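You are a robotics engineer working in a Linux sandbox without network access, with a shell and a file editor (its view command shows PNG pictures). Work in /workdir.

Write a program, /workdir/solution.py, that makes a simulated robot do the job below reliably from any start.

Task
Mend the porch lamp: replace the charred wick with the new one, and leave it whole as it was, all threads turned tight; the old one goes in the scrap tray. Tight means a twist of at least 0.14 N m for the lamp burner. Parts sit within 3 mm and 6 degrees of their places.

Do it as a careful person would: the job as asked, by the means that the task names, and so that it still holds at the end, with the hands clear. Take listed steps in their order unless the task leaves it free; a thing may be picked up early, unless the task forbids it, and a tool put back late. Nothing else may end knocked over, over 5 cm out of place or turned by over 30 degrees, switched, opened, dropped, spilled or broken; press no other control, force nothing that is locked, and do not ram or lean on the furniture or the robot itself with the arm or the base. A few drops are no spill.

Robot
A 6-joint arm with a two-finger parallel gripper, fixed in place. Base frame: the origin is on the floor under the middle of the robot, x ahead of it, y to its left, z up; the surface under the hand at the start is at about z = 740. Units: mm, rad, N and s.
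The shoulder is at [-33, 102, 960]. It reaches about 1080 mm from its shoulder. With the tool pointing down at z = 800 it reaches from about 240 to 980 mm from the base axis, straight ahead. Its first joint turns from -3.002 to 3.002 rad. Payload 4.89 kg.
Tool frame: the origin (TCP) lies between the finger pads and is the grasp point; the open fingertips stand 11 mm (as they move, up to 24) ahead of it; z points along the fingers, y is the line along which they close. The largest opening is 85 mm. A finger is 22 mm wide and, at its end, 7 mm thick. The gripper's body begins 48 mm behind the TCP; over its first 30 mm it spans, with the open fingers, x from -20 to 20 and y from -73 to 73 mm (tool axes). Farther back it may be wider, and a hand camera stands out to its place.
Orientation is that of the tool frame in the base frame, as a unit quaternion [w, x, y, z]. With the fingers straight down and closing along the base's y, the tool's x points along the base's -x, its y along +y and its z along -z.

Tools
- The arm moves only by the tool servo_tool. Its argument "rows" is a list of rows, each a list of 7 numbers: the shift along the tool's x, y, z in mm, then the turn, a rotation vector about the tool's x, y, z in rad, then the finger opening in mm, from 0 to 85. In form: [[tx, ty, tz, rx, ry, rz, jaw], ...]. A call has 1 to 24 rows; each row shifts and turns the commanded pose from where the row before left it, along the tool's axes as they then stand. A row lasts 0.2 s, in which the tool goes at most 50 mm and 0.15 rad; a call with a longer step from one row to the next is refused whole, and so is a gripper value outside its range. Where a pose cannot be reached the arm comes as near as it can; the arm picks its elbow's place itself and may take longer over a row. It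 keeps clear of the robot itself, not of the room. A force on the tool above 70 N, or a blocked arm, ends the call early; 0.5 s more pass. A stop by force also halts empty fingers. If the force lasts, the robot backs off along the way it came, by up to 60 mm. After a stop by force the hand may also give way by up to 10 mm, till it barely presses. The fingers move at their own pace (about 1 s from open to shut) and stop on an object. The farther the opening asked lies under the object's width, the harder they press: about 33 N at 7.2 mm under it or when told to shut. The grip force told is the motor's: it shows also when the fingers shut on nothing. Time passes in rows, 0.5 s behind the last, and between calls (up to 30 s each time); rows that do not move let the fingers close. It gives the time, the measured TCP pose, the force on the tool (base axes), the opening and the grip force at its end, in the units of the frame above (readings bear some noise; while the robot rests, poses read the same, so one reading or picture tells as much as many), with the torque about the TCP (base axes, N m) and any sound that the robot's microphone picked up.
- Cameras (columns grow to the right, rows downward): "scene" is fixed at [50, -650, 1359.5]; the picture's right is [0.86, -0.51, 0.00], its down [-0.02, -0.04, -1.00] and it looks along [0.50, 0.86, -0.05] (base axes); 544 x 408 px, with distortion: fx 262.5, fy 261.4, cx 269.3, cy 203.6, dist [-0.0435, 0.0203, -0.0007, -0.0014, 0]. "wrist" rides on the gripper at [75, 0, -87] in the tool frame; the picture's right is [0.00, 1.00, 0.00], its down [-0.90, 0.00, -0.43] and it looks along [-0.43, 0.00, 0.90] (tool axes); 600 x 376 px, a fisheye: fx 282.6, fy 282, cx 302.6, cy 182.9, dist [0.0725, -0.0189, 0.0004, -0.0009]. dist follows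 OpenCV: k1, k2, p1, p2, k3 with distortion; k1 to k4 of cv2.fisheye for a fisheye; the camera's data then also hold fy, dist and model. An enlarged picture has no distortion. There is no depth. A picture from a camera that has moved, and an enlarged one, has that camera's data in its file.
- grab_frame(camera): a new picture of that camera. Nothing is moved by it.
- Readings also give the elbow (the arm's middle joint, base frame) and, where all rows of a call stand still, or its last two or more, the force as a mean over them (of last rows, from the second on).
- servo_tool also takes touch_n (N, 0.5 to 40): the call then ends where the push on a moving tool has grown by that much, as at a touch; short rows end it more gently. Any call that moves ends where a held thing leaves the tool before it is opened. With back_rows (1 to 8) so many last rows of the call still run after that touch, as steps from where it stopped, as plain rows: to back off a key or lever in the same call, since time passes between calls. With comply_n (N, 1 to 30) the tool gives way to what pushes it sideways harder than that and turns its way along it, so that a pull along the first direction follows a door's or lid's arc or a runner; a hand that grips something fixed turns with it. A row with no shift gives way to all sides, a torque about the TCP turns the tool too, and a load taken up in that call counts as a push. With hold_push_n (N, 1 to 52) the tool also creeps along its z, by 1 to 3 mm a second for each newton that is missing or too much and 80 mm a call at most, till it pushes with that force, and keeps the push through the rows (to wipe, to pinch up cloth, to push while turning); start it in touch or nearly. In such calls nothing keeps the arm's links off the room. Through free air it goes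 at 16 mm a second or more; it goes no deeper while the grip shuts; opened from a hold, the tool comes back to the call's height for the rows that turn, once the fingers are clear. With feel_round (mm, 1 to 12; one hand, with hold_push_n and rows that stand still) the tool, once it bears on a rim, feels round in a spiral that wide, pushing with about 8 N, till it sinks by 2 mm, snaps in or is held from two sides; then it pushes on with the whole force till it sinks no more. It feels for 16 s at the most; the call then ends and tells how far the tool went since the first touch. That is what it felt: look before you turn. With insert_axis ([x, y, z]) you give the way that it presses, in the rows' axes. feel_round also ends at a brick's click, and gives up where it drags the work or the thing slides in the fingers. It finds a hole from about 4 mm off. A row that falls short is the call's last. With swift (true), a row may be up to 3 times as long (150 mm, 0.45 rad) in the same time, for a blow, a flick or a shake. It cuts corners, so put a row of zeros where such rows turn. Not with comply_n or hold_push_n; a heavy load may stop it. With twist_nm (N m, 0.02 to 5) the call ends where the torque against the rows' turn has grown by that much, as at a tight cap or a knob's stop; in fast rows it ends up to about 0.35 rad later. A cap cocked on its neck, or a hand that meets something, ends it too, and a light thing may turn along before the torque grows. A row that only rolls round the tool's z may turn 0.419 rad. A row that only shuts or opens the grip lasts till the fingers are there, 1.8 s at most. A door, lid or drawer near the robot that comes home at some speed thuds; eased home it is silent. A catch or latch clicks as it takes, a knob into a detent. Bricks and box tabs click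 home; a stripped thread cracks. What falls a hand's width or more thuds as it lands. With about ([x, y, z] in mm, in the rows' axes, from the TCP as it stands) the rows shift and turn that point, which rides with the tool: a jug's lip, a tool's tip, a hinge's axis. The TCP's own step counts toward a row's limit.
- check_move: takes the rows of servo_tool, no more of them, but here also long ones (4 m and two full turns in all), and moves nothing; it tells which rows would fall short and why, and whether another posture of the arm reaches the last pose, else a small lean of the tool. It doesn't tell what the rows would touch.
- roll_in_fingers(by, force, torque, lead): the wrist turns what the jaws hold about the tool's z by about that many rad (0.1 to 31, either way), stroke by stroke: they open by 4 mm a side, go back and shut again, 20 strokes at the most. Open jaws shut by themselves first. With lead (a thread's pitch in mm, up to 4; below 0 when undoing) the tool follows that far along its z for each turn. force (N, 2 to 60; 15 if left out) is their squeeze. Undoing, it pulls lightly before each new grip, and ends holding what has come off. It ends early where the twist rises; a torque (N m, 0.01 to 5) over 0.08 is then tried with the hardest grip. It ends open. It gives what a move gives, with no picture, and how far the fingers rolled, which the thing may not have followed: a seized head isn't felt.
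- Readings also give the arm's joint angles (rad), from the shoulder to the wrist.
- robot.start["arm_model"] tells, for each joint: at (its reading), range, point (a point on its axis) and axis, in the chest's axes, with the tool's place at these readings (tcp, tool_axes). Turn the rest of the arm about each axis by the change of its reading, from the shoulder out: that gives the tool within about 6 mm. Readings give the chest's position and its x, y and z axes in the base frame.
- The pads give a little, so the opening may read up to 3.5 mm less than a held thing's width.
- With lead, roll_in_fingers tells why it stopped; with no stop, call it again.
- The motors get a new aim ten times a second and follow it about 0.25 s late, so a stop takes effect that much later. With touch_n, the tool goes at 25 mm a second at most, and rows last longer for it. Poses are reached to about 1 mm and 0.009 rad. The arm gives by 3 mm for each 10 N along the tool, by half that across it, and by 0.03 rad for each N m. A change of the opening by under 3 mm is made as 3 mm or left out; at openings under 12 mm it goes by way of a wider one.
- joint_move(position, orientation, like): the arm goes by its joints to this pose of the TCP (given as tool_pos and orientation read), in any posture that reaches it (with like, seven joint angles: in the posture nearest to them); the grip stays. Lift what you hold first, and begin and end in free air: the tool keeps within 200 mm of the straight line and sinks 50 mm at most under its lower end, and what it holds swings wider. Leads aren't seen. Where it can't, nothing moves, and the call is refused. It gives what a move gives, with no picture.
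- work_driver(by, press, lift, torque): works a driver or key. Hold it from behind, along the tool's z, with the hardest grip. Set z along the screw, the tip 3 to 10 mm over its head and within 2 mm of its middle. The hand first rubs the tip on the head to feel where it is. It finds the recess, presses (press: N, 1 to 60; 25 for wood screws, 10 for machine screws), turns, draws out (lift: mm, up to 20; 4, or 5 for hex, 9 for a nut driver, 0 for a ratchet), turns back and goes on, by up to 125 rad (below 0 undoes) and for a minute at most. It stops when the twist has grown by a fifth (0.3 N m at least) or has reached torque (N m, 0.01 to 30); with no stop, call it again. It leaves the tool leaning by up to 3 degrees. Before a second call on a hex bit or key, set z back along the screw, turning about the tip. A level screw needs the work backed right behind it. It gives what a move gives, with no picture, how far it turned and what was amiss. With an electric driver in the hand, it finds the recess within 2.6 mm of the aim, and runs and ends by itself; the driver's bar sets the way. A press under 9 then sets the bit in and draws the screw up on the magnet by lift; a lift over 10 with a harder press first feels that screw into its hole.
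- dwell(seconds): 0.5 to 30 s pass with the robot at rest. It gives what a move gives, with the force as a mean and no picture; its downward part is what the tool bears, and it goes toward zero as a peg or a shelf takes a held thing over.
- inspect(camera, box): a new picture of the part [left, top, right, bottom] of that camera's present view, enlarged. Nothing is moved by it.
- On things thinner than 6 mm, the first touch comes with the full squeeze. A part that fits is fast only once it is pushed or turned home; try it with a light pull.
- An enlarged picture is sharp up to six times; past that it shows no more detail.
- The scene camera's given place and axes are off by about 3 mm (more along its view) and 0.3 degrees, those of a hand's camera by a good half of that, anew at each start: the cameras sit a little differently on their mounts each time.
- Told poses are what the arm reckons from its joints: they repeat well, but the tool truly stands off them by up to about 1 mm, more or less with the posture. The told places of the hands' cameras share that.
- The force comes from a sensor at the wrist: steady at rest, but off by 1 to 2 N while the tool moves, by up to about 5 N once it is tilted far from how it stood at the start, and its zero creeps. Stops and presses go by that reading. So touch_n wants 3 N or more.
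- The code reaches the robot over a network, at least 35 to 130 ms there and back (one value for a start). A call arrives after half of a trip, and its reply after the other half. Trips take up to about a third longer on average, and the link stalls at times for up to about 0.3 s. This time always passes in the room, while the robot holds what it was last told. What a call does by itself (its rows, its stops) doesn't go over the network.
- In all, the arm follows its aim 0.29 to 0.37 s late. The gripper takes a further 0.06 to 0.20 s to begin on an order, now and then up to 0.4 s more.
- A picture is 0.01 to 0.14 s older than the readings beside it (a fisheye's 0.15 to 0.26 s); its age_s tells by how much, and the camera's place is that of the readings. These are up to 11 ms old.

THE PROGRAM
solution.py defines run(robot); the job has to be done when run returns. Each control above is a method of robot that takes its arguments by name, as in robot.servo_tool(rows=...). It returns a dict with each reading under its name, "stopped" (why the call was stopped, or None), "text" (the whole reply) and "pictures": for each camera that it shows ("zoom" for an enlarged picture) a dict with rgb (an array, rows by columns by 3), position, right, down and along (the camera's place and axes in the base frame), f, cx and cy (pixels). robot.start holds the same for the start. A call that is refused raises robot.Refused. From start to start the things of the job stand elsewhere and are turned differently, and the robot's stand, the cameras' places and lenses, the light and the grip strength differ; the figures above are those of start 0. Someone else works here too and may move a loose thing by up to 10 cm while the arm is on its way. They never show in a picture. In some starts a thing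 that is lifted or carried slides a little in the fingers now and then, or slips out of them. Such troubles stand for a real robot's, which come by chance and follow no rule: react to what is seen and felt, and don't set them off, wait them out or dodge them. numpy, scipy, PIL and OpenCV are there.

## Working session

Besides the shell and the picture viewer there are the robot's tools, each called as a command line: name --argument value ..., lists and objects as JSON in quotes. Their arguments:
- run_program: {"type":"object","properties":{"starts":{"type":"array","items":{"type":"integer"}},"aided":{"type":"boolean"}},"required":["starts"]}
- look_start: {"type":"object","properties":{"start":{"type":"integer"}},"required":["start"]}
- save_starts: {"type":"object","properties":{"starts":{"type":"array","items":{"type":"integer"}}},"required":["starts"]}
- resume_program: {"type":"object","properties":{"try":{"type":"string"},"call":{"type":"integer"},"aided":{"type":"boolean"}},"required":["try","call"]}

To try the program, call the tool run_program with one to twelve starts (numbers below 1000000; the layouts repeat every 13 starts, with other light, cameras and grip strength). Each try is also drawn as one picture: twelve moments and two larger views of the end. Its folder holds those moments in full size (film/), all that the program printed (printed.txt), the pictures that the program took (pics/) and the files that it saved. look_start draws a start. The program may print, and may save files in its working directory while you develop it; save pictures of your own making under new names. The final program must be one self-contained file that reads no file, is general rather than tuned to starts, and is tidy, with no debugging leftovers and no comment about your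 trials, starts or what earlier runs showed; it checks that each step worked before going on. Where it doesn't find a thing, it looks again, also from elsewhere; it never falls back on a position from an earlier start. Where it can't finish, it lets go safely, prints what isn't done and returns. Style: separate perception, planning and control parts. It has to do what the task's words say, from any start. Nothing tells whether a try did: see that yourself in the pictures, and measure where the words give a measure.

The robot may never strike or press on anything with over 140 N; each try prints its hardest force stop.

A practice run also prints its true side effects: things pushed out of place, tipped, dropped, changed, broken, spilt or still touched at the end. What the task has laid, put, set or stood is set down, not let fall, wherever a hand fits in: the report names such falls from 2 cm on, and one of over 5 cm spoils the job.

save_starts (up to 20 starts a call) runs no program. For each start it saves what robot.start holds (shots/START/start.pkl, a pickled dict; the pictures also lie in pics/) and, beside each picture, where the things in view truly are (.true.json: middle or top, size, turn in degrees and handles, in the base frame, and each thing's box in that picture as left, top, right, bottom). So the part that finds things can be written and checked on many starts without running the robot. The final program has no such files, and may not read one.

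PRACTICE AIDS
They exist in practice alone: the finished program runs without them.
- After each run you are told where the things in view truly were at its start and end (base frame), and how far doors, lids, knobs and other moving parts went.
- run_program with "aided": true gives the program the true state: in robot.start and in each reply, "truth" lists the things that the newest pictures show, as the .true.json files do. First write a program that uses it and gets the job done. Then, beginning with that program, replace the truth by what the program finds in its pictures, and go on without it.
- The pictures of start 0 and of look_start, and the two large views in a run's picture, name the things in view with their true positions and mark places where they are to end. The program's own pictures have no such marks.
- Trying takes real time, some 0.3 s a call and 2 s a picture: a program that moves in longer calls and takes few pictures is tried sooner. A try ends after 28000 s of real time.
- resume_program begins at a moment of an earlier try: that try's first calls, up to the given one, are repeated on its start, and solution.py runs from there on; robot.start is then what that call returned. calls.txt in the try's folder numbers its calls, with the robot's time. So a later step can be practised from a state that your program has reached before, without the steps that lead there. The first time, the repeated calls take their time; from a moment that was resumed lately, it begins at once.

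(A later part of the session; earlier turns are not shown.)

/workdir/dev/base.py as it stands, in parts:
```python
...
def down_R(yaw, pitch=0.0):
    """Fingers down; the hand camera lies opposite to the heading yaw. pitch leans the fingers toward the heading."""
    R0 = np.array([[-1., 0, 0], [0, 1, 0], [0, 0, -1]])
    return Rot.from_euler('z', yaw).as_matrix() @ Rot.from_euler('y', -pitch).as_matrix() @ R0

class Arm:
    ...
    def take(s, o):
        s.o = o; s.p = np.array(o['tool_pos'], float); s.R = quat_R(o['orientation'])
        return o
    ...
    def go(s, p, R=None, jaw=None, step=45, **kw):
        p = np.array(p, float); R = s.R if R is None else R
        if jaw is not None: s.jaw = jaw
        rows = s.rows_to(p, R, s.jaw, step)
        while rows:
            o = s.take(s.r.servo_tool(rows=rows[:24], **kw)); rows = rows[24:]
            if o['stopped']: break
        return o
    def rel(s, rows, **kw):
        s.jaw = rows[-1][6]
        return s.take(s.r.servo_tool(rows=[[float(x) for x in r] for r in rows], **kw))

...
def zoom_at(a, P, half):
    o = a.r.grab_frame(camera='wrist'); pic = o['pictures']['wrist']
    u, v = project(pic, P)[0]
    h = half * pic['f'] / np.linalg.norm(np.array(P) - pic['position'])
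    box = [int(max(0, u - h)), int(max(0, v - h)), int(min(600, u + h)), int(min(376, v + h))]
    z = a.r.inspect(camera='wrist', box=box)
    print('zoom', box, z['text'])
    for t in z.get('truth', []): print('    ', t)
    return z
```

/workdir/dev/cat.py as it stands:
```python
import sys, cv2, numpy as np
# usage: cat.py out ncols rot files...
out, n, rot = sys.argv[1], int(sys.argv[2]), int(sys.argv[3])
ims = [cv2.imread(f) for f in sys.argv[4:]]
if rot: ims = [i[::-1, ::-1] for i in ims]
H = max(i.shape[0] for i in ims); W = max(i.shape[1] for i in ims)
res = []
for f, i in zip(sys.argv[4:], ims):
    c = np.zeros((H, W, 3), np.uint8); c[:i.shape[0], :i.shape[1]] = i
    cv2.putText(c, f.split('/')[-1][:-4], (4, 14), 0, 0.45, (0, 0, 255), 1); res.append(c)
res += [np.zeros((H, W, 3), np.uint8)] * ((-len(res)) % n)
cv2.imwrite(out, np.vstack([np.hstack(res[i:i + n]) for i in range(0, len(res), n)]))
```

```bash
cd /workdir; grep '^==' runs/003_start0/printed.txt | sed 's/| joint angles.*//; s/| orientation[^|]*//' ; P=runs/003_start0/pics; ls $P/*.png | tr '\n' ' '; python3 dev/cat.py pics/a.png 3 1 $(ls $P/*zoom.png | head -6);  python3 dev/cat.py pics/b.png 3 1 $(ls $P/*zoom.png | tail -n +7)
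```

```text
== down time: 19.5 | tool_pos: [436.5, 567.4, 942.8] | wrist_force: [0.6, -0.1, 0.7] | moment: [-0.01, 0.07, 0.01] | finger_gap: 85.3 | gripper_force: 0.0 
==  time: 20.9 | tool_pos: [436.4, 567.3, 942.9] | wrist_force: [0.7, -0.6, 0.3] | mean force: [0.69, -0.42, 0.57] | moment: [0.06, 0.08, 0.01] | finger_gap: 55.2 | gripper_force: 0.1 
== 50 time: 22.0 | tool_pos: [436.4, 567.3, 942.8] | wrist_force: [0.9, -0.6, 0.5] | mean force: [0.8, -0.52, 0.56] | moment: [0.06, 0.11, 0.01] | finger_gap: 50.4 | gripper_force: 0.0 
== 47 time: 23.4 | tool_pos: [436.4, 567.3, 942.8] | wrist_force: [0.8, -0.4, 0.6] | mean force: [0.74, -0.48, 0.54] | moment: [0.03, 0.09, 0.02] | finger_gap: 47.2 | gripper_force: 0.0 
== 44 time: 24.8 | tool_pos: [436.4, 567.3, 942.9] | wrist_force: [0.6, -0.5, 1.0] | mean force: [0.76, -0.52, 0.64] | moment: [0.04, 0.07, 0.0] | finger_gap: 46.3 | gripper_force: 18.2 
== 41 time: 25.6 | tool_pos: [436.4, 567.3, 942.9] | wrist_force: [0.7, -0.3, 0.6] | mean force: [0.72, -0.52, 0.77] | moment: [0.02, 0.08, 0.01] | finger_gap: 46.3 | gripper_force: 17.9 
== lift time: 27.1 | tool_pos: [437.1, 566.3, 959.8] | wrist_force: [0.2, -0.5, -1.5] | moment: [0.04, 0.04, -0.02] | finger_gap: 46.3 | gripper_force: 17.7 
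== lift time: 28.9 | tool_pos: [437.4, 567.2, 1070.5] | wrist_force: [-0.4, -0.4, -1.0] | moment: [0.05, -0.07, 0.02] | finger_gap: 46.3 | gripper_force: 17.3 
==  time: 30.0 | tool_pos: [437.4, 567.3, 1070.2] | wrist_force: [-0.1, -0.3, -0.8] | mean force: [-0.12, -0.47, -0.93] | moment: [0.04, -0.03, 0.01] | finger_gap: 46.3 | gripper_force: 18.3 
== set time: 35.9 | tool_pos: [511.1, 393.6, 791.5] | wrist_force: [0.9, -0.4, -0.2] | moment: [0.04, 0.11, 0.02] | finger_gap: 46.3 | gripper_force: 18.0 
==  time: 37.4 | tool_pos: [511.1, 393.6, 791.5] | wrist_force: [0.9, -0.1, -0.3] | mean force: [0.88, -0.03, -0.33] | moment: [0.01, 0.12, 0.02] | finger_gap: 85.3 | gripper_force: 0.0 
== down time: 51.4 | tool_pos: [437.4, 567.4, 970.6] | wrist_force: [0.4, -0.6, 0.4] | moment: [0.08, 0.03, 0.0] | finger_gap: 85.3 | gripper_force: 0.0 
== 40 time: 53.0 | tool_pos: [437.5, 567.4, 970.4] | wrist_force: [0.1, -0.7, -0.4] | mean force: [0.05, -0.69, -0.12] | moment: [0.1, 0.01, -0.01] | finger_gap: 40.5 | gripper_force: 0.0 
== 36 time: 54.1 | tool_pos: [437.5, 567.4, 970.4] | wrist_force: [-0.2, -1.1, -0.4] | mean force: [-0.03, -0.72, -0.29] | moment: [0.16, -0.03, -0.01] | finger_gap: 36.4 | gripper_force: 0.1 
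== 33 time: 55.5 | tool_pos: [437.5, 567.4, 970.4] | wrist_force: [0.1, -0.6, -0.2] | mean force: [-0.02, -0.65, -0.31] | moment: [0.1, 0.02, -0.01] | finger_gap: 34.0 | gripper_force: 0.7 
== 30 time: 56.5 | tool_pos: [437.5, 567.4, 970.4] | wrist_force: [0.1, -0.8, -0.1] | mean force: [-0.03, -0.72, -0.26] | moment: [0.11, 0.01, -0.02] | finger_gap: 34.0 | gripper_force: 17.5 
== 27 time: 57.9 | tool_pos: [437.5, 567.4, 970.5] | wrist_force: [0.0, -1.0, -0.1] | mean force: [-0.03, -0.7, -0.29] | moment: [0.14, 0.0, -0.02] | finger_gap: 34.0 | gripper_force: 25.6 
== lift time: 60.5 | tool_pos: [437.5, 567.1, 974.7] | wrist_force: [0.1, -0.3, -0.6] | moment: [0.05, 0.02, -0.01] | finger_gap: 34.0 | gripper_force: 25.6 
== lift time: 62.3 | tool_pos: [436.2, 567.2, 985.8] | wrist_force: [1.2, 0.0, -0.3] | moment: [0.0, 0.14, 0.0] | finger_gap: 34.0 | gripper_force: 25.5 
== lift time: 63.9 | tool_pos: [436.9, 566.9, 1029.2] | wrist_force: [-0.2, -0.5, -1.5] | moment: [0.07, -0.05, 0.0] | finger_gap: 34.0 | gripper_force: 25.8 
==  time: 65.0 | tool_pos: [437.1, 566.7, 1029.7] | wrist_force: [-0.2, -0.6, -1.5] | mean force: [-0.15, -0.48, -1.5] | moment: [0.08, -0.05, 0.0] | finger_gap: 34.0 | gripper_force: 25.7 
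== set time: 70.2 | tool_pos: [301.3, 609.9, 858.1] | wrist_force: [0.1, -0.2, -0.7] | moment: [-0.01, -0.05, 0.01] | finger_gap: 33.6 | gripper_force: 25.3 
==  time: 71.7 | tool_pos: [300.6, 609.0, 858.3] | wrist_force: [1.1, 0.9, -0.4] | mean force: [0.65, 0.51, -0.44] | moment: [-0.13, 0.12, 0.0] | finger_gap: 84.8 | gripper_force: 0.0 
runs/003_start0/pics/000_scene.png runs/003_start0/pics/000_wrist.png runs/003_start0/pics/003_wrist.png runs/003_start0/pics/004_zoom.png runs/003_start0/pics/005_wrist.png runs/003_start0/pics/006_zoom.png runs/003_start0/pics/011_wrist.png runs/003_start0/pics/012_zoom.png runs/003_start0/pics/013_wrist.png runs/003_start0/pics/014_zoom.png runs/003_start0/pics/019_wrist.png runs/003_start0/pics/020_zoom.png runs/003_start0/pics/029_wrist.png runs/003_start0/pics/034_wrist.png runs/003_start0/pics/041_wrist.png runs/003_start0/pics/042_zoom.png runs/003_start0/pics/047_wrist.png runs/003_start0/pics/048_zoom.png runs/003_start0/pics/049_wrist.png runs/003_start0/pics/050_zoom.png runs/003_start0/pics/055_wrist.png runs/003_start0/pics/056_zoom.png runs/003_start0/pics/064_wrist.png runs/003_start0/pics/070_wrist.png runs/003_start0/pics/078_wrist.png runs/003_start0/pics/079_zoom.png runs/003_start0/pics/084_wrist.png runs/003_start0/pics/085_zoom.png runs/003_start0/pics/086_wrist.png runs/003_start0/pics/087_zoom.png runs/003_start0/pics/092_wrist.png runs/003_start0/pics/093_zoom.png 
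```

View /workdir/pics/a.png

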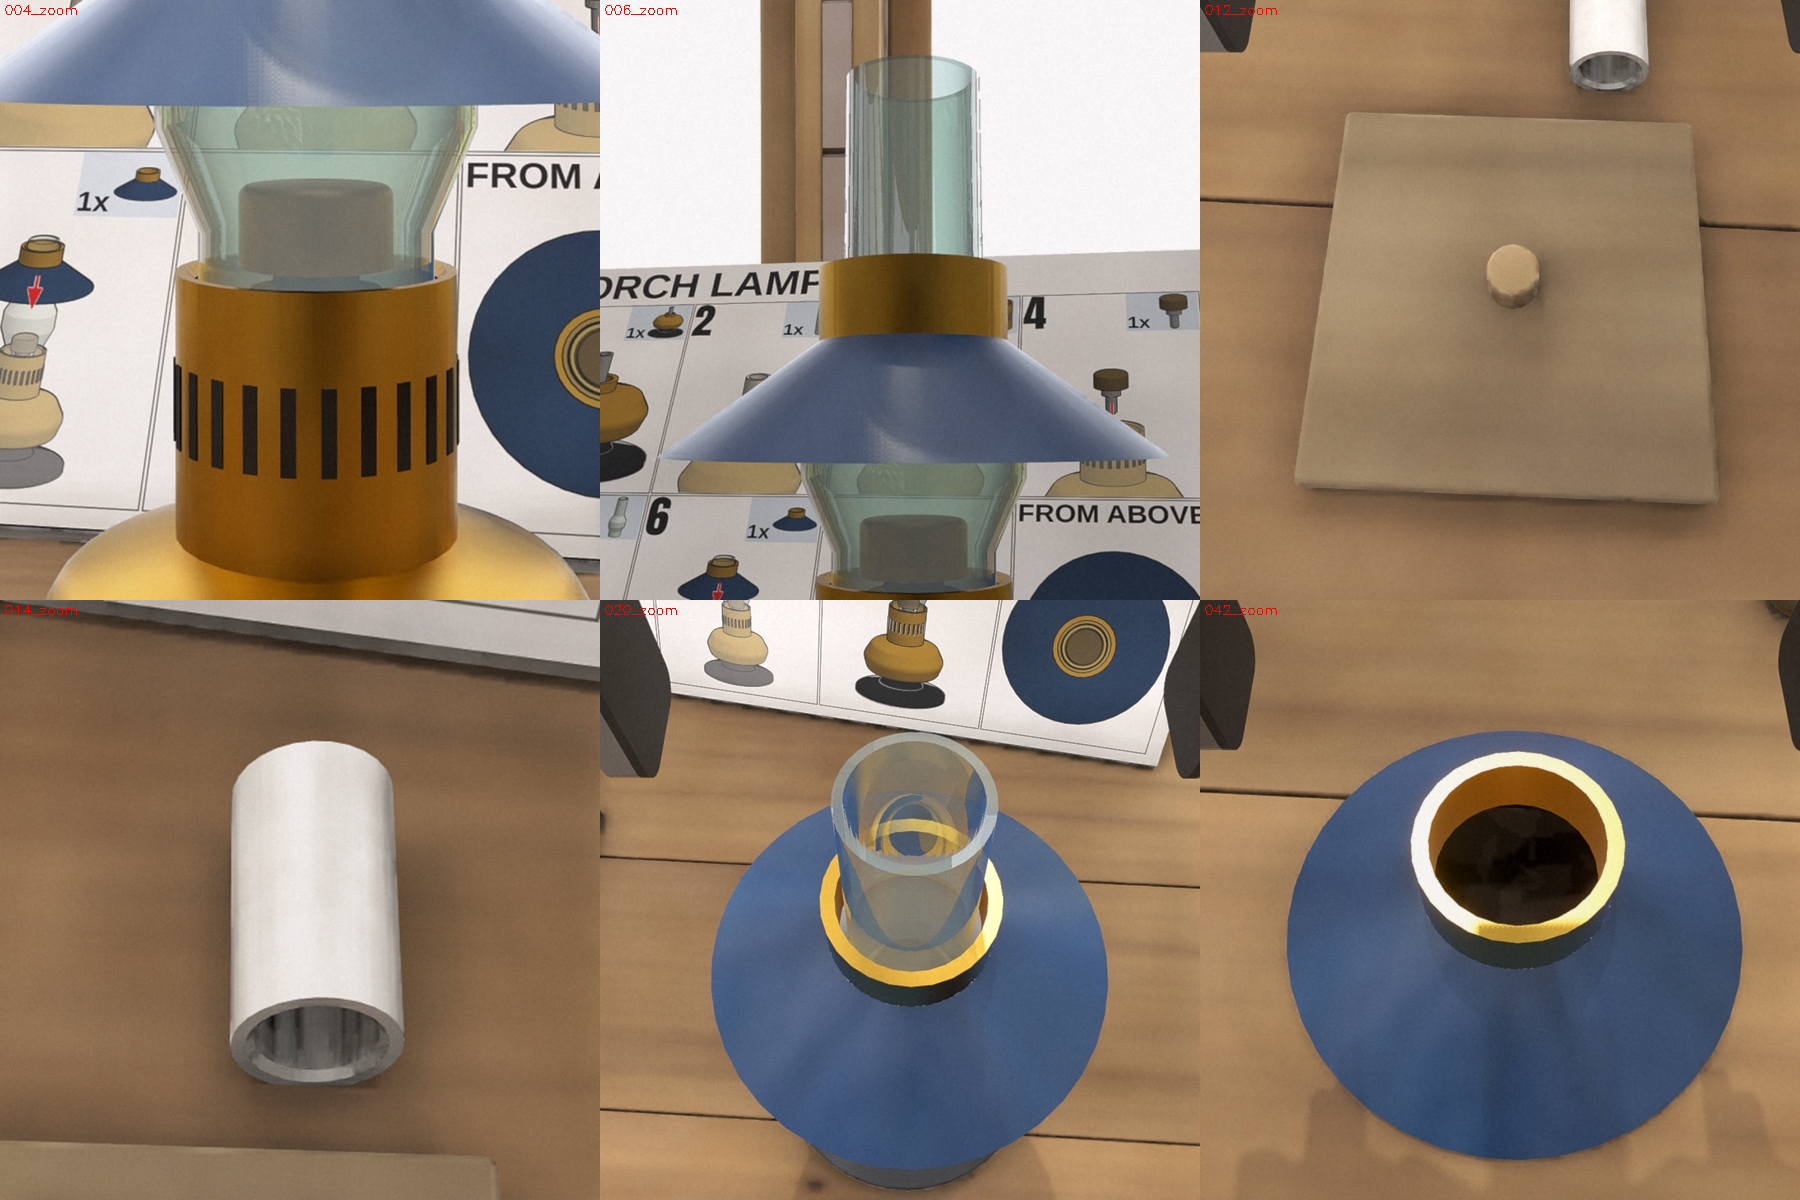

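View /workdir/pics/b.png

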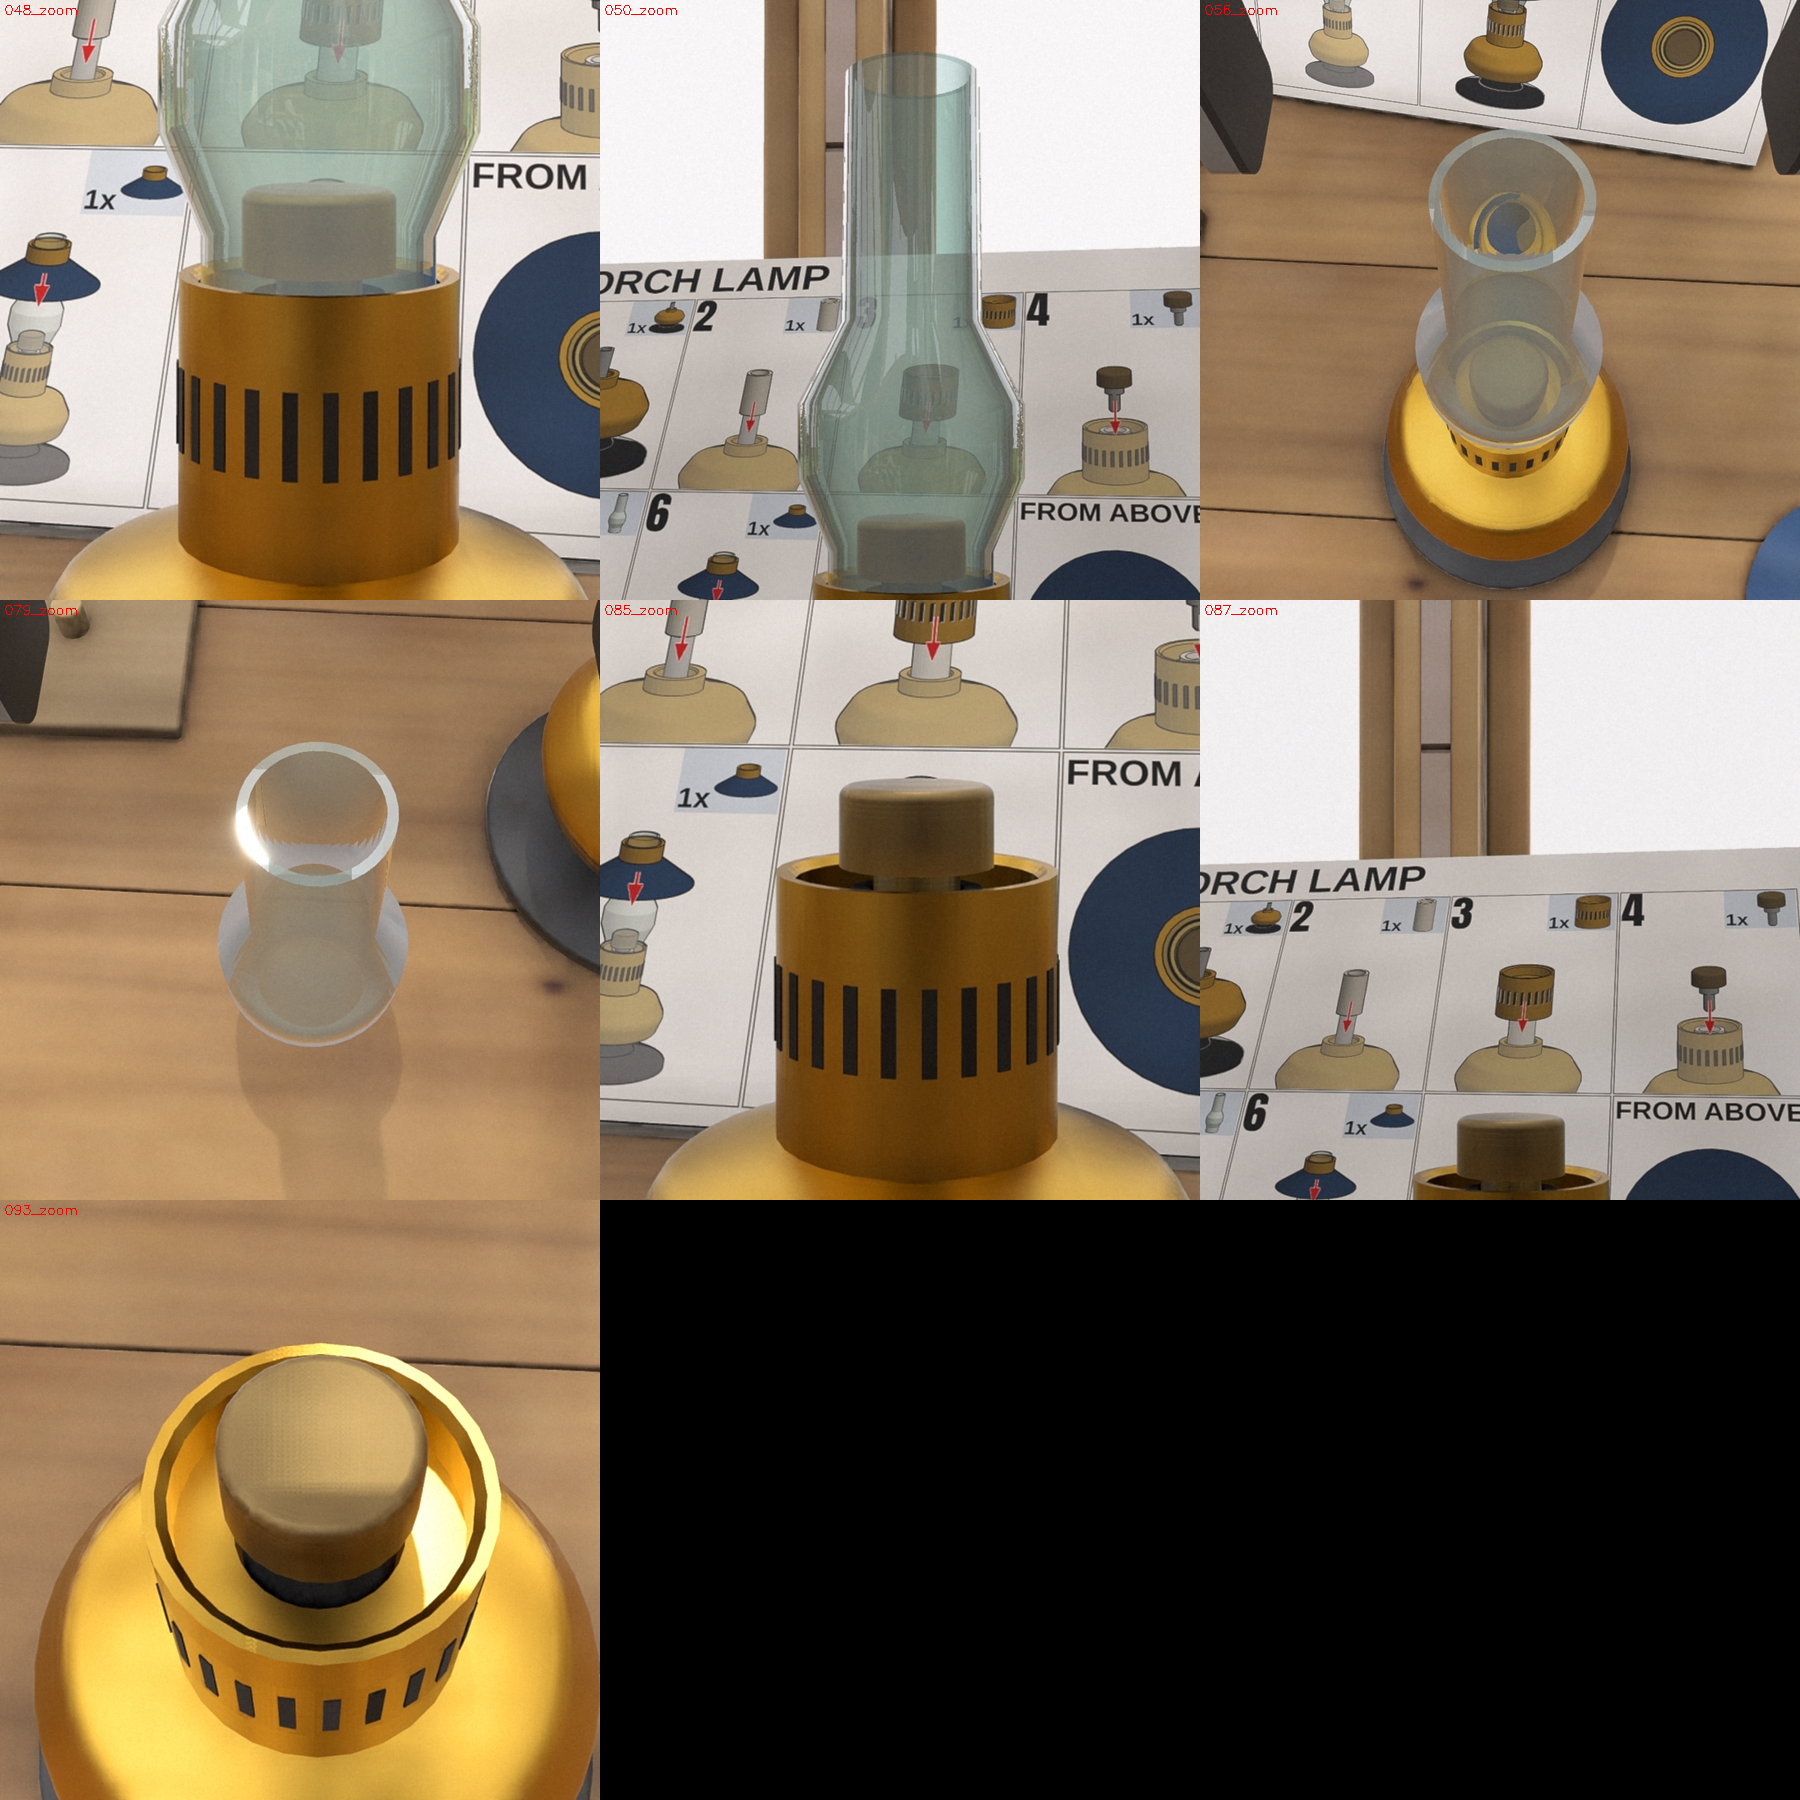

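```bash
cd /workdir; tail -3 runs/003_start0/calls.txt; sed -i "s/    for t in z.get('truth', \[\]): print('    ', t)/    tr(z)/" dev/base.py; cat >> dev/base.py <<'EOF'

def tr(o, names=('flame spreader', 'lamp burner', 'charred wick', 'new wick', 'lamp font')):
    for t in o.get('truth', []):
        if t['name'] in names: print('      ', t['name'], t['centre'], t['yaw'], t['tilt'])

def show(o, tag=''):
    import re
    t = o['text'].replace('\n', ' | ')
    t = re.sub(r'\| (orientation|elbow|chest position|chest axes|joint angles):[^|]*', '', t)
    print('==', tag, t[:900])
EOF
cat dev/base.py > solution.py; cat >> solution.py <<'EOF'

def run(robot):
    a = Arm(robot)
    L = np.array([437., 567, 0])
    yaw = np.radians(48)
    h = np.array([np.cos(yaw), np.sin(yaw), 0]); l = np.array([-h[1], h[0], 0]); Z = np.array([0, 0, 1.])
    R = down_R(yaw)
    def side():
        a.go(L - 130 * h + 1000 * Z, down_R(yaw, 0.5), 85)
        a.go(L - 110 * h + 920 * Z, down_R(yaw, 1.126))
        zoom_at(a, L + 840 * Z, 40)
        a.go(L - 130 * h + 1000 * Z, down_R(yaw, 0.5), 85)
        a.go(L + 1000 * Z, R); a.go(L + 900 * Z, R); zoom_at(a, L + 845 * Z, 35)
    a.go(L + 920 * Z, R, 40)
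    show(a.go(L + 888 * Z, R, touch_n=4), 'down')
    for j in (30, 27, 24, 21):
        show(a.rel([[0, 0, 0, 0, 0, 0, j]]), j)
    robot.grab_frame(camera='wrist')
    for dz in (891, 894, 900, 910):
        show(a.go(L + dz * Z, R, step=2), 'lift')
    show(a.go(L + 950 * Z, R, step=20), 'lift')
    zoom_at(a, L + 930 * Z, 30)
    z = robot.inspect(camera='scene', box=[195, 270, 225, 300]); tr(z)
    P = L - 130 * h
    a.go(P + 950 * Z, R); a.go(P + 800 * Z, R)
    show(a.go(P + 780 * Z, R, step=1, touch_n=3), 'set')
    show(a.rel([[0, 0, 0, 0, 0, 0, 32]]))
    show(a.rel([[0, 0, 0, 0, 0, 0, 60]]))
    a.go(P + 830 * Z, R); zoom_at(a, P + 760 * Z, 40)
    a.go(P + 850 * Z - 90 * h, down_R(yaw, 0.7), 85); zoom_at(a, P + 760 * Z, 30)
    a.go(P + 1000 * Z, R)
    side()
    a.go(L + 900 * Z, R, 60)
    show(a.go(L + 858 * Z, R, touch_n=4), 'down')
    for j in (50, 47, 44, 38):
        show(a.rel([[0, 0, 0, 0, 0, 0, j]]), j)
    for i in range(14):
        o = a.rel([[0, 0, 0, 0, 0, -0.05 if i < 4 else -0.2, 38]] * 2); show(o, 'turn')
    tr(robot.grab_frame(camera='wrist'))
EOF
```

```text
77 82.4 s servo_tool
78 82.5 s grab_frame
79 82.5 s inspect
```

resume_program --try "003_start0" --call 79 --aided true

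```text
start 0: the program ran to its end; ended at 141 s after 57 calls; force stops 0; side effects: wl burner is still touched; picture: runs/004_start0/film.png
truly, at the start (base frame, mm): lamp font middle [437.0, 567.0, 798.0], turned 22.0 degrees; new wick middle [407.0, 835.0, 751.0], turned 136.0 degrees; glass chimney middle [437.0, 567.0, 920.0], turned 22.0 degrees; enamel shade middle [437.0, 567.0, 916.0], turned 22.0 degrees; lamp burner middle [437.0, 567.0, 841.0], turned 22.0 degrees; scrap tray inside top [726.0, 400.0, 744.0], turned -50.0 degrees
truly, at the end (base frame, mm): lamp font middle [437.0, 568.0, 798.0], turned 22.0 degrees; new wick middle [407.0, 835.0, 751.0], turned 136.0 degrees; flame spreader middle [351.0, 471.0, 760.0], turned 22.0 degrees; glass chimney middle [301.0, 609.0, 807.0], turned 22.0 degrees; enamel shade middle [511.0, 394.0, 764.0], turned 22.0 degrees; lamp burner middle [437.0, 568.0, 842.0], turned -165.0 degrees; charred wick middle [437.0, 568.0, 839.0], turned 22.0 degrees; scrap tray inside top [726.0, 400.0, 744.0], turned -50.0 degrees; wick board middle [329.0, 792.0, 751.0], turned -44.0 degrees; porch lamp leaflet middle [613.0, 821.0, 873.0], turned -52.0 degrees; scrap tray middle [726.0, 400.0, 752.0], turned -50.0 degrees
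36.9, 567.4, 858.6] | wrist_force: [0.2, -0.5, 2.6] | moment: [0.03, 0.05, -0.04] | finger_gap: 48.0 | gripper_force: 32.3 | joints allow a turn about the tool's z of: [4.712, -1.396] 
== turn time: 135.0 | tool_pos: [436.9, 567.3, 858.9] | wrist_force: [0.5, 0.1, 2.9] | moment: [-0.02, 0.06, -0.05] | finger_gap: 48.0 | gripper_force: 31.9 | joints allow a turn about the tool's z of: [5.061, -0.873] 
== turn time: 136.0 | tool_pos: [436.9, 567.4, 859.1] | wrist_force: [0.1, 0.1, 2.0] | moment: [-0.03, 0.0, -0.06] | finger_gap: 48.0 | gripper_force: 31.9 | joints allow a turn about the tool's z of: [5.411, -0.524] 
== turn time: 137.1 | tool_pos: [436.9, 567.5, 859.3] | wrist_force: [1.1, 2.6, 4.4] | moment: [-0.02, 0.0, -0.02] | finger_gap: 48.0 | gripper_force: 31.9 | joints allow a turn about the tool's z of: [5.76, -0.175] 
== turn time: 138.1 | tool_pos: [436.8, 567.6, 859.3] | wrist_force: [1.7, -1.4, 4.9] | moment: [-0.03, 0.03, -0.04] | finger_gap: 48.0 | gripper_force: 32.4 | out of reach, approached as far as the arm can: row 2 (row 2: joint 6 at its end (1 is at the shoulder); short by 1.0 mm and 0.192 rad) | joints allow a turn about the tool's z of: [6.109, 0.0] 
== turn time: 138.9 | tool_pos: [436.8, 567.6, 859.4] | wrist_force: [4.5, -2.8, 4.4] | moment: [-0.02, 0.14, -0.04] | finger_gap: 48.0 | gripper_force: 31.9 | out of reach, approached as far as the arm can: row 1 (row 1: joint 6 at its end (1 is at the shoulder); short by 1.0 mm and 0.192 rad) | joints allow a turn about the tool's z of: [6.109, 0.0] 
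== turn time: 139.8 | tool_pos: [436.7, 567.6, 859.4] | wrist_force: [6.3, -4.4, 4.1] | moment: [0.02, 0.1, -0.02] | finger_gap: 48.0 | gripper_force: 31.7 | out of reach, approached as far as the arm can: row 1 (row 1: joint 6 at its end (1 is at the shoulder); short by 1.0 mm and 0.192 rad) | joints allow a turn about the tool's z of: [6.109, 0.0] 
== turn time: 140.6 | tool_pos: [436.6, 568.0, 859.5] | wrist_force: [8.6, -5.2, 4.3] | moment: [-0.02, 0.16, -0.03] | finger_gap: 48.0 | gripper_force: 32.4 | out of reach, approached as far as the arm can: row 1 (row 1: joint 6 at its end (1 is at the shoulder); short by 1.0 mm and 0.192 rad) | joints allow a turn about the tool's z of: [6.109, 0.0] 
       lamp font [437.0, 568.0, 798.0] 22.0 0
       new wick [407.0, 835.0, 751.0] 136.0 90
       flame spreader [351.0, 471.0, 760.0] 22.0 0
       lamp burner [437.0, 568.0, 842.0] -165.0 0
       charred wick [437.0, 568.0, 839.0] 22.0 0
```

```bash
cd /workdir; grep -v '^      ' runs/004_start0/printed.txt | cut -c1-330 | sed 's/| joints allow.*//' ; P=runs/004_start0/pics; python3 dev/cat.py pics/a.png 3 1 $(ls $P/*zoom.png | head -6); cat runs/004_start0/calls.txt | tail -22
```

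```text
== down time: 85.9 | tool_pos: [436.1, 566.6, 888.2] | wrist_force: [-0.4, 0.3, -0.5] | moment: [-0.03, -0.07, -0.01] | finger_gap: 40.5 | gripper_force: 0.0 
== 30 time: 86.9 | tool_pos: [436.3, 566.9, 888.2] | wrist_force: [-0.1, 0.4, -0.2] | mean force: [0.09, 0.37, -0.08] | moment: [-0.03, -0.04, 0.0] | finger_gap: 30.4 | gripper_force: 0.1 
== 27 time: 88.3 | tool_pos: [436.3, 566.9, 888.2] | wrist_force: [-0.2, 0.5, -0.2] | mean force: [0.06, 0.35, -0.04] | moment: [-0.05, -0.05, -0.01] | finger_gap: 27.2 | gripper_force: 0.0 
== 24 time: 89.2 | tool_pos: [436.4, 566.9, 888.2] | wrist_force: [-0.4, 0.6, 0.2] | mean force: [0.1, 0.34, 0.03] | moment: [-0.07, -0.08, -0.01] | finger_gap: 26.5 | gripper_force: 20.0 
== 21 time: 90.0 | tool_pos: [436.3, 566.9, 888.2] | wrist_force: [0.2, 0.4, 0.0] | mean force: [0.08, 0.37, -0.05] | moment: [-0.03, 0.0, 0.0] | finger_gap: 26.5 | gripper_force: 19.4 
== lift time: 91.1 | tool_pos: [437.1, 566.3, 890.3] | wrist_force: [-0.5, 0.6, -0.1] | moment: [-0.04, 0.06, 0.01] | finger_gap: 26.5 | gripper_force: 19.5 
== lift time: 92.1 | tool_pos: [437.1, 567.4, 894.5] | wrist_force: [-0.9, -0.7, -0.7] | moment: [0.0, -0.02, -0.01] | finger_gap: 26.5 | gripper_force: 19.3 
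== lift time: 93.3 | tool_pos: [436.9, 567.4, 899.9] | wrist_force: [0.8, 0.0, -1.2] | moment: [-0.02, 0.1, -0.02] | finger_gap: 26.5 | gripper_force: 19.3 
== lift time: 95.2 | tool_pos: [437.7, 566.7, 910.2] | wrist_force: [0.2, -0.4, -0.4] | moment: [0.05, 0.02, -0.01] | finger_gap: 26.5 | gripper_force: 18.7 
== lift time: 96.2 | tool_pos: [436.4, 567.2, 949.7] | wrist_force: [0.1, 0.2, -0.7] | moment: [-0.04, 0.01, -0.02] | finger_gap: 26.5 | gripper_force: 19.2 
zoom [239, 166, 368, 295] 4.39 times; it has an f, cx and cy of its own
== set time: 102.2 | tool_pos: [350.3, 470.2, 790.1] | wrist_force: [0.2, 0.4, 0.3] | moment: [-0.07, 0.02, 0.01] | finger_gap: 26.5 | gripper_force: 19.0 
==  time: 103.2 | tool_pos: [350.3, 470.3, 790.1] | wrist_force: [0.4, -0.2, -0.4] | mean force: [0.18, 0.03, -0.21] | moment: [0.04, 0.04, 0.0] | finger_gap: 32.3 | gripper_force: 0.1 
==  time: 104.5 | tool_pos: [350.3, 470.3, 790.1] | wrist_force: [0.1, -0.4, -0.4] | mean force: [0.18, -0.13, -0.58] | moment: [0.06, -0.01, 0.01] | finger_gap: 60.3 | gripper_force: 0.0 
zoom [240, 117, 369, 247] 4.47 times; it has an f, cx and cy of its own
zoom [266, 128, 339, 201] 7.92 times; it has an f, cx and cy of its own
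zoom [255, 70, 354, 170] 5.64 times; it has an f, cx and cy of its own
zoom [243, 133, 365, 255] 4.77 times; it has an f, cx and cy of its own
== down time: 121.9 | tool_pos: [436.3, 567.3, 857.7] | wrist_force: [0.7, 0.1, 0.0] | moment: [0.0, 0.07, -0.01] | finger_gap: 60.3 | gripper_force: 0.1 
== 50 time: 122.9 | tool_pos: [436.3, 567.3, 857.7] | wrist_force: [0.3, -0.1, -0.3] | mean force: [0.35, 0.19, -0.02] | moment: [0.02, 0.02, -0.01] | finger_gap: 50.4 | gripper_force: 0.0 
== 47 time: 124.3 | tool_pos: [436.5, 567.1, 857.8] | wrist_force: [1.2, -1.1, 0.2] | mean force: [0.81, -0.42, 0.0] | moment: [0.05, 0.04, -0.03] | finger_gap: 48.0 | gripper_force: 2.2 
== 44 time: 125.4 | tool_pos: [436.5, 567.1, 857.9] | wrist_force: [0.5, -0.4, 0.0] | mean force: [0.78, -0.41, 0.1] | moment: [0.03, 0.03, -0.01] | finger_gap: 48.0 | gripper_force: 17.9 
== 38 time: 126.8 | tool_pos: [436.5, 567.1, 857.9] | wrist_force: [0.2, -0.1, 0.1] | mean force: [0.4, -0.07, 0.1] | moment: [0.03, 0.03, -0.26] | finger_gap: 48.0 | gripper_force: 32.0 
== turn time: 127.8 | tool_pos: [436.5, 567.1, 858.0] | wrist_force: [0.7, -0.1, 0.0] | moment: [0.0, 0.09, -0.23] | finger_gap: 48.0 | gripper_force: 31.6 
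== turn time: 128.8 | tool_pos: [436.5, 567.1, 858.0] | wrist_force: [0.1, -0.2, 0.5] | moment: [0.0, 0.0, -0.18] | finger_gap: 48.0 | gripper_force: 32.3 
== turn time: 129.9 | tool_pos: [436.6, 567.1, 858.1] | wrist_force: [0.8, -0.8, -0.3] | moment: [0.11, 0.11, -0.15] | finger_gap: 48.0 | gripper_force: 32.1 
== turn time: 130.9 | tool_pos: [436.6, 567.1, 858.1] | wrist_force: [-0.2, -1.0, -0.5] | moment: [0.12, -0.05, -0.1] | finger_gap: 48.0 | gripper_force: 32.2 
== turn time: 131.9 | tool_pos: [436.7, 567.3, 858.2] | wrist_force: [0.3, 0.5, 2.4] | moment: [-0.11, 0.05, -0.06] | finger_gap: 48.0 | gripper_force: 31.5 
== turn time: 132.9 | tool_pos: [436.8, 567.3, 858.4] | wrist_force: [0.1, -0.2, 3.0] | moment: [-0.03, 0.0, -0.06] | finger_gap: 48.0 | gripper_force: 32.2 
== turn time: 134.0 | tool_pos: [436.9, 567.4, 858.6] | wrist_force: [0.2, -0.5, 2.6] | moment: [0.03, 0.05, -0.04] | finger_gap: 48.0 | gripper_force: 32.3 
== turn time: 135.0 | tool_pos: [436.9, 567.3, 858.9] | wrist_force: [0.5, 0.1, 2.9] | moment: [-0.02, 0.06, -0.05] | finger_gap: 48.0 | gripper_force: 31.9 
== turn time: 136.0 | tool_pos: [436.9, 567.4, 859.1] | wrist_force: [0.1, 0.1, 2.0] | moment: [-0.03, 0.0, -0.06] | finger_gap: 48.0 | gripper_force: 31.9 
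== turn time: 137.1 | tool_pos: [436.9, 567.5, 859.3] | wrist_force: [1.1, 2.6, 4.4] | moment: [-0.02, 0.0, -0.02] | finger_gap: 48.0 | gripper_force: 31.9 
== turn time: 138.1 | tool_pos: [436.8, 567.6, 859.3] | wrist_force: [1.7, -1.4, 4.9] | moment: [-0.03, 0.03, -0.04] | finger_gap: 48.0 | gripper_force: 32.4 | out of reach, approached as far as the arm can: row 2 (row 2: joint 6 at its end (1 is at the shoulder); short by 1.0 mm and 0.192 rad) 
== turn time: 138.9 | tool_pos: [436.8, 567.6, 859.4] | wrist_force: [4.5, -2.8, 4.4] | moment: [-0.02, 0.14, -0.04] | finger_gap: 48.0 | gripper_force: 31.9 | out of reach, approached as far as the arm can: row 1 (row 1: joint 6 at its end (1 is at the shoulder); short by 1.0 mm and 0.192 rad) 
== turn time: 139.8 | tool_pos: [436.7, 567.6, 859.4] | wrist_force: [6.3, -4.4, 4.1] | moment: [0.02, 0.1, -0.02] | finger_gap: 48.0 | gripper_force: 31.7 | out of reach, approached as far as the arm can: row 1 (row 1: joint 6 at its end (1 is at the shoulder); short by 1.0 mm and 0.192 rad) 
== turn time: 140.6 | tool_pos: [436.6, 568.0, 859.5] | wrist_force: [8.6, -5.2, 4.3] | moment: [-0.02, 0.16, -0.03] | finger_gap: 48.0 | gripper_force: 32.4 | out of reach, approached as far as the arm can: row 1 (row 1: joint 6 at its end (1 is at the shoulder); short by 1.0 mm and 0.192 rad) 
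115 118.2 s inspect
116 119.6 s servo_tool
117 121.9 s servo_tool
118 122.9 s servo_tool
119 124.3 s servo_tool
120 125.4 s servo_tool
121 126.8 s servo_tool
122 127.8 s servo_tool
123 128.8 s servo_tool
124 129.9 s servo_tool
125 130.9 s servo_tool
126 131.9 s servo_tool
127 132.9 s servo_tool
128 134.0 s servo_tool
129 135.0 s servo_tool
130 136.0 s servo_tool
131 137.1 s servo_tool
132 138.1 s servo_tool
133 138.9 s servo_tool
134 139.8 s servo_tool
135 140.6 s servo_tool
136 140.6 s grab_frame
```

View /workdir/pics/a.png

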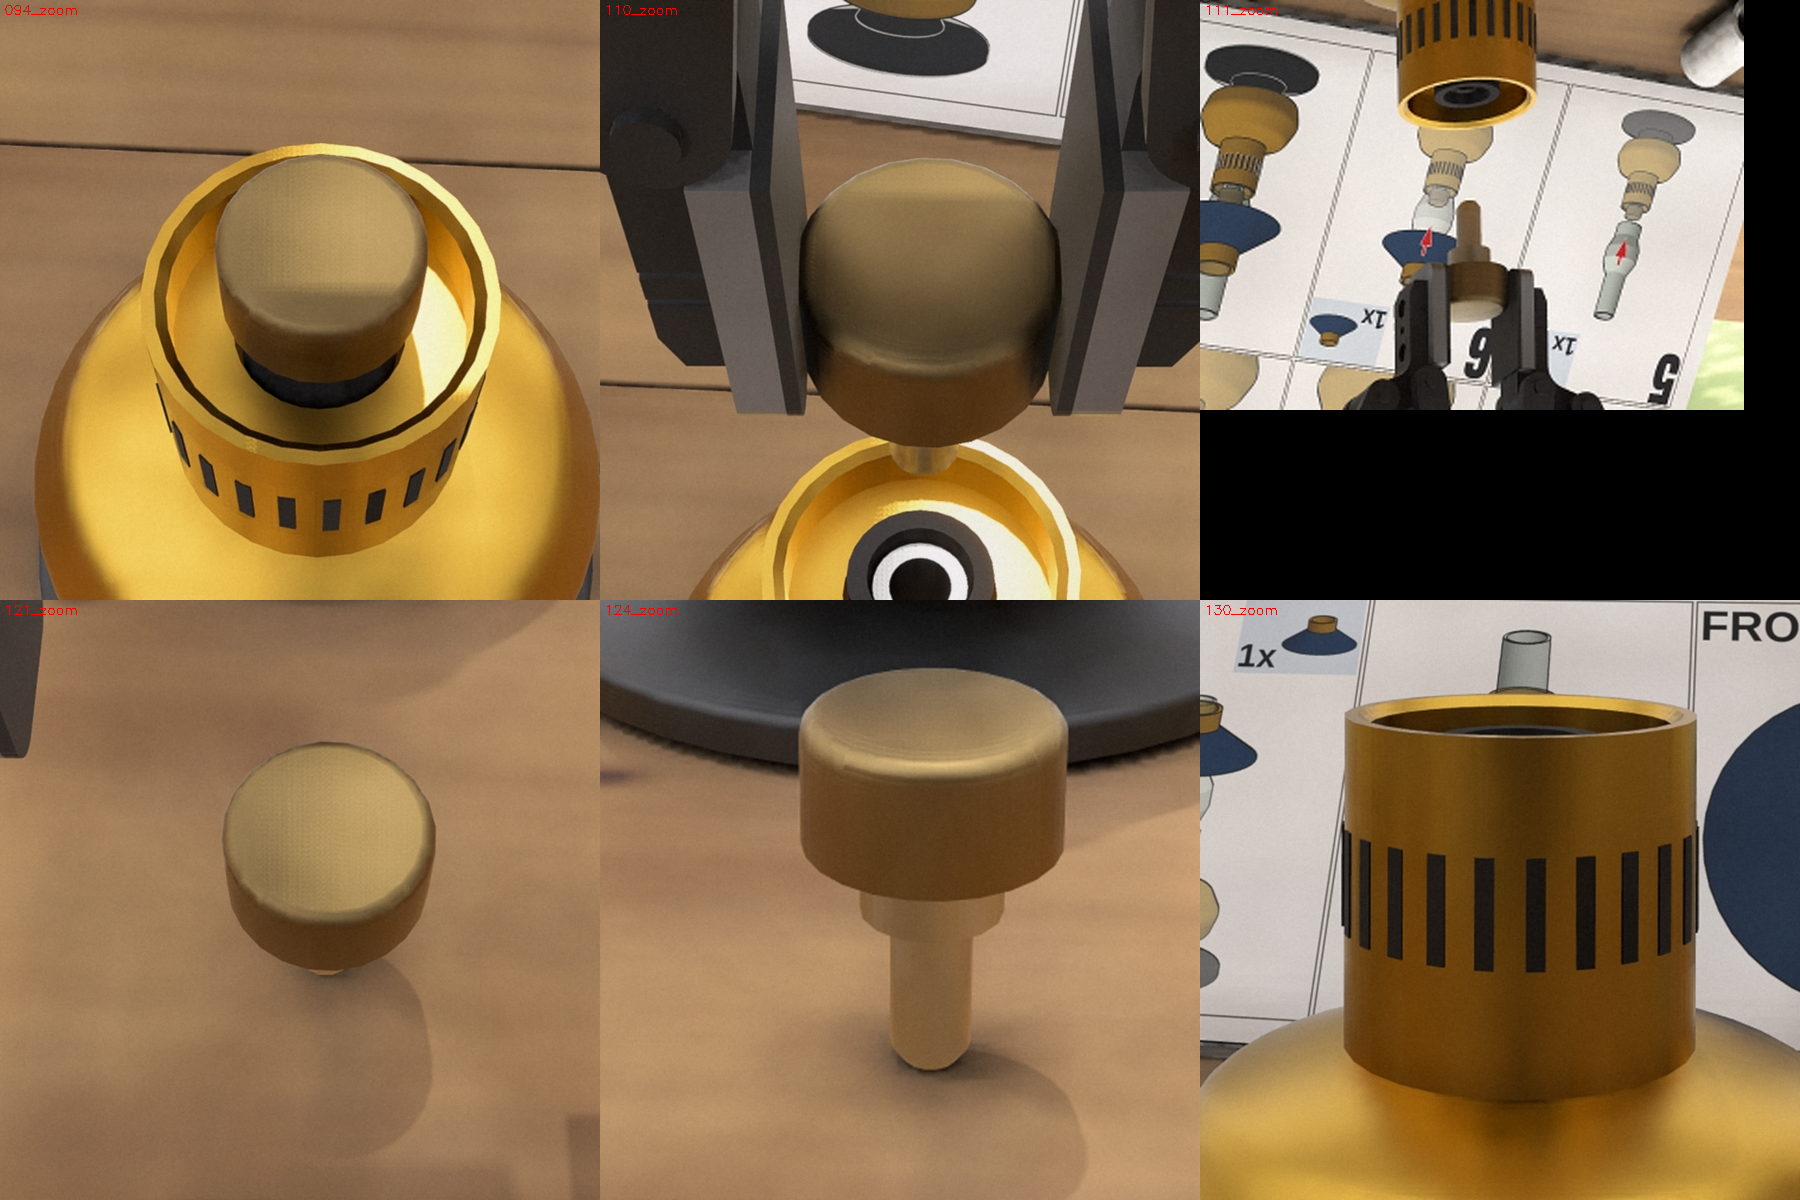

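```bash
cd /workdir; cat dev/base.py > solution.py; cat >> solution.py <<'EOF'

def run(robot):
    a = Arm(robot)
    L = np.array([437., 567, 0])
    yaw = np.radians(48)
    h = np.array([np.cos(yaw), np.sin(yaw), 0]); l = np.array([-h[1], h[0], 0]); Z = np.array([0, 0, 1.])
    R = down_R(yaw)
    def side():
        a.go(L - 130 * h + 1000 * Z, down_R(yaw, 0.5), 85)
        a.go(L - 110 * h + 920 * Z, down_R(yaw, 1.126))
        zoom_at(a, L + 840 * Z, 40)
        a.go(L - 130 * h + 1000 * Z, down_R(yaw, 0.5), 85)
        a.go(L + 1000 * Z, R); a.go(L + 900 * Z, R); zoom_at(a, L + 845 * Z, 35)
    for k in range(8):
        o = a.take(robot.roll_in_fingers(by=-3.14, force=30, lead=-3)); show(o, 'roll')
        z = robot.inspect(camera='scene', box=[195, 280, 225, 310]); tr(z, ['lamp burner', 'lamp font'])
        if o['finger_gap'] < 50: break
    a.jaw = 38
    show(a.go(a.p + 5 * Z, step=1), 'lift')
    show(a.go(a.p + 10 * Z, step=2), 'lift')
    show(a.go(a.p + 50 * Z, step=10), 'lift')
    z = robot.inspect(camera='scene', box=[195, 270, 225, 300]); tr(z)
    a.go(a.p + 20 * Z, R)
    zoom_at(a, a.p, 40)
    P = L - 130 * h + 80 * l
    a.go(P + 950 * Z, R); a.go(P + 795 * Z, R)
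    show(a.go(P + 770 * Z, R, step=2, touch_n=3), 'set')
    show(a.rel([[0, 0, 0, 0, 0, 0, 60]]))
    a.go(P + 830 * Z, R); zoom_at(a, P + 770 * Z, 40)
    a.go(P + 1000 * Z, R)
    side()
    a.go(L + 900 * Z, R, 40)
    show(a.go(L + 860 * Z, R, touch_n=4), 'down')
    for j in (25, 22, 19, 16):
        show(a.rel([[0, 0, 0, 0, 0, 0, j]]), j)
    for dz in (863, 866, 875, 900):
        show(a.go(L + dz * Z, R, step=2), 'lift')
    show(a.go(L + 930 * Z, R, step=20), 'lift')
    zoom_at(a, L + 915 * Z, 30)
    z = robot.inspect(camera='scene', box=[195, 275, 225, 305]); tr(z)
    P = np.array([726., 400, 0])
    a.go(P + 950 * Z, R); a.go(P + 800 * Z, R)
    show(a.go(P + 770 * Z, R, step=2, touch_n=3), 'set')
    show(a.rel([[0, 0, 0, 0, 0, 0, 35]]))
    a.go(P + 880 * Z, R); zoom_at(a, P + 760 * Z, 80)
    a.go(P + 1000 * Z, R)
    side()
EOF
```

```text
(no output)
```

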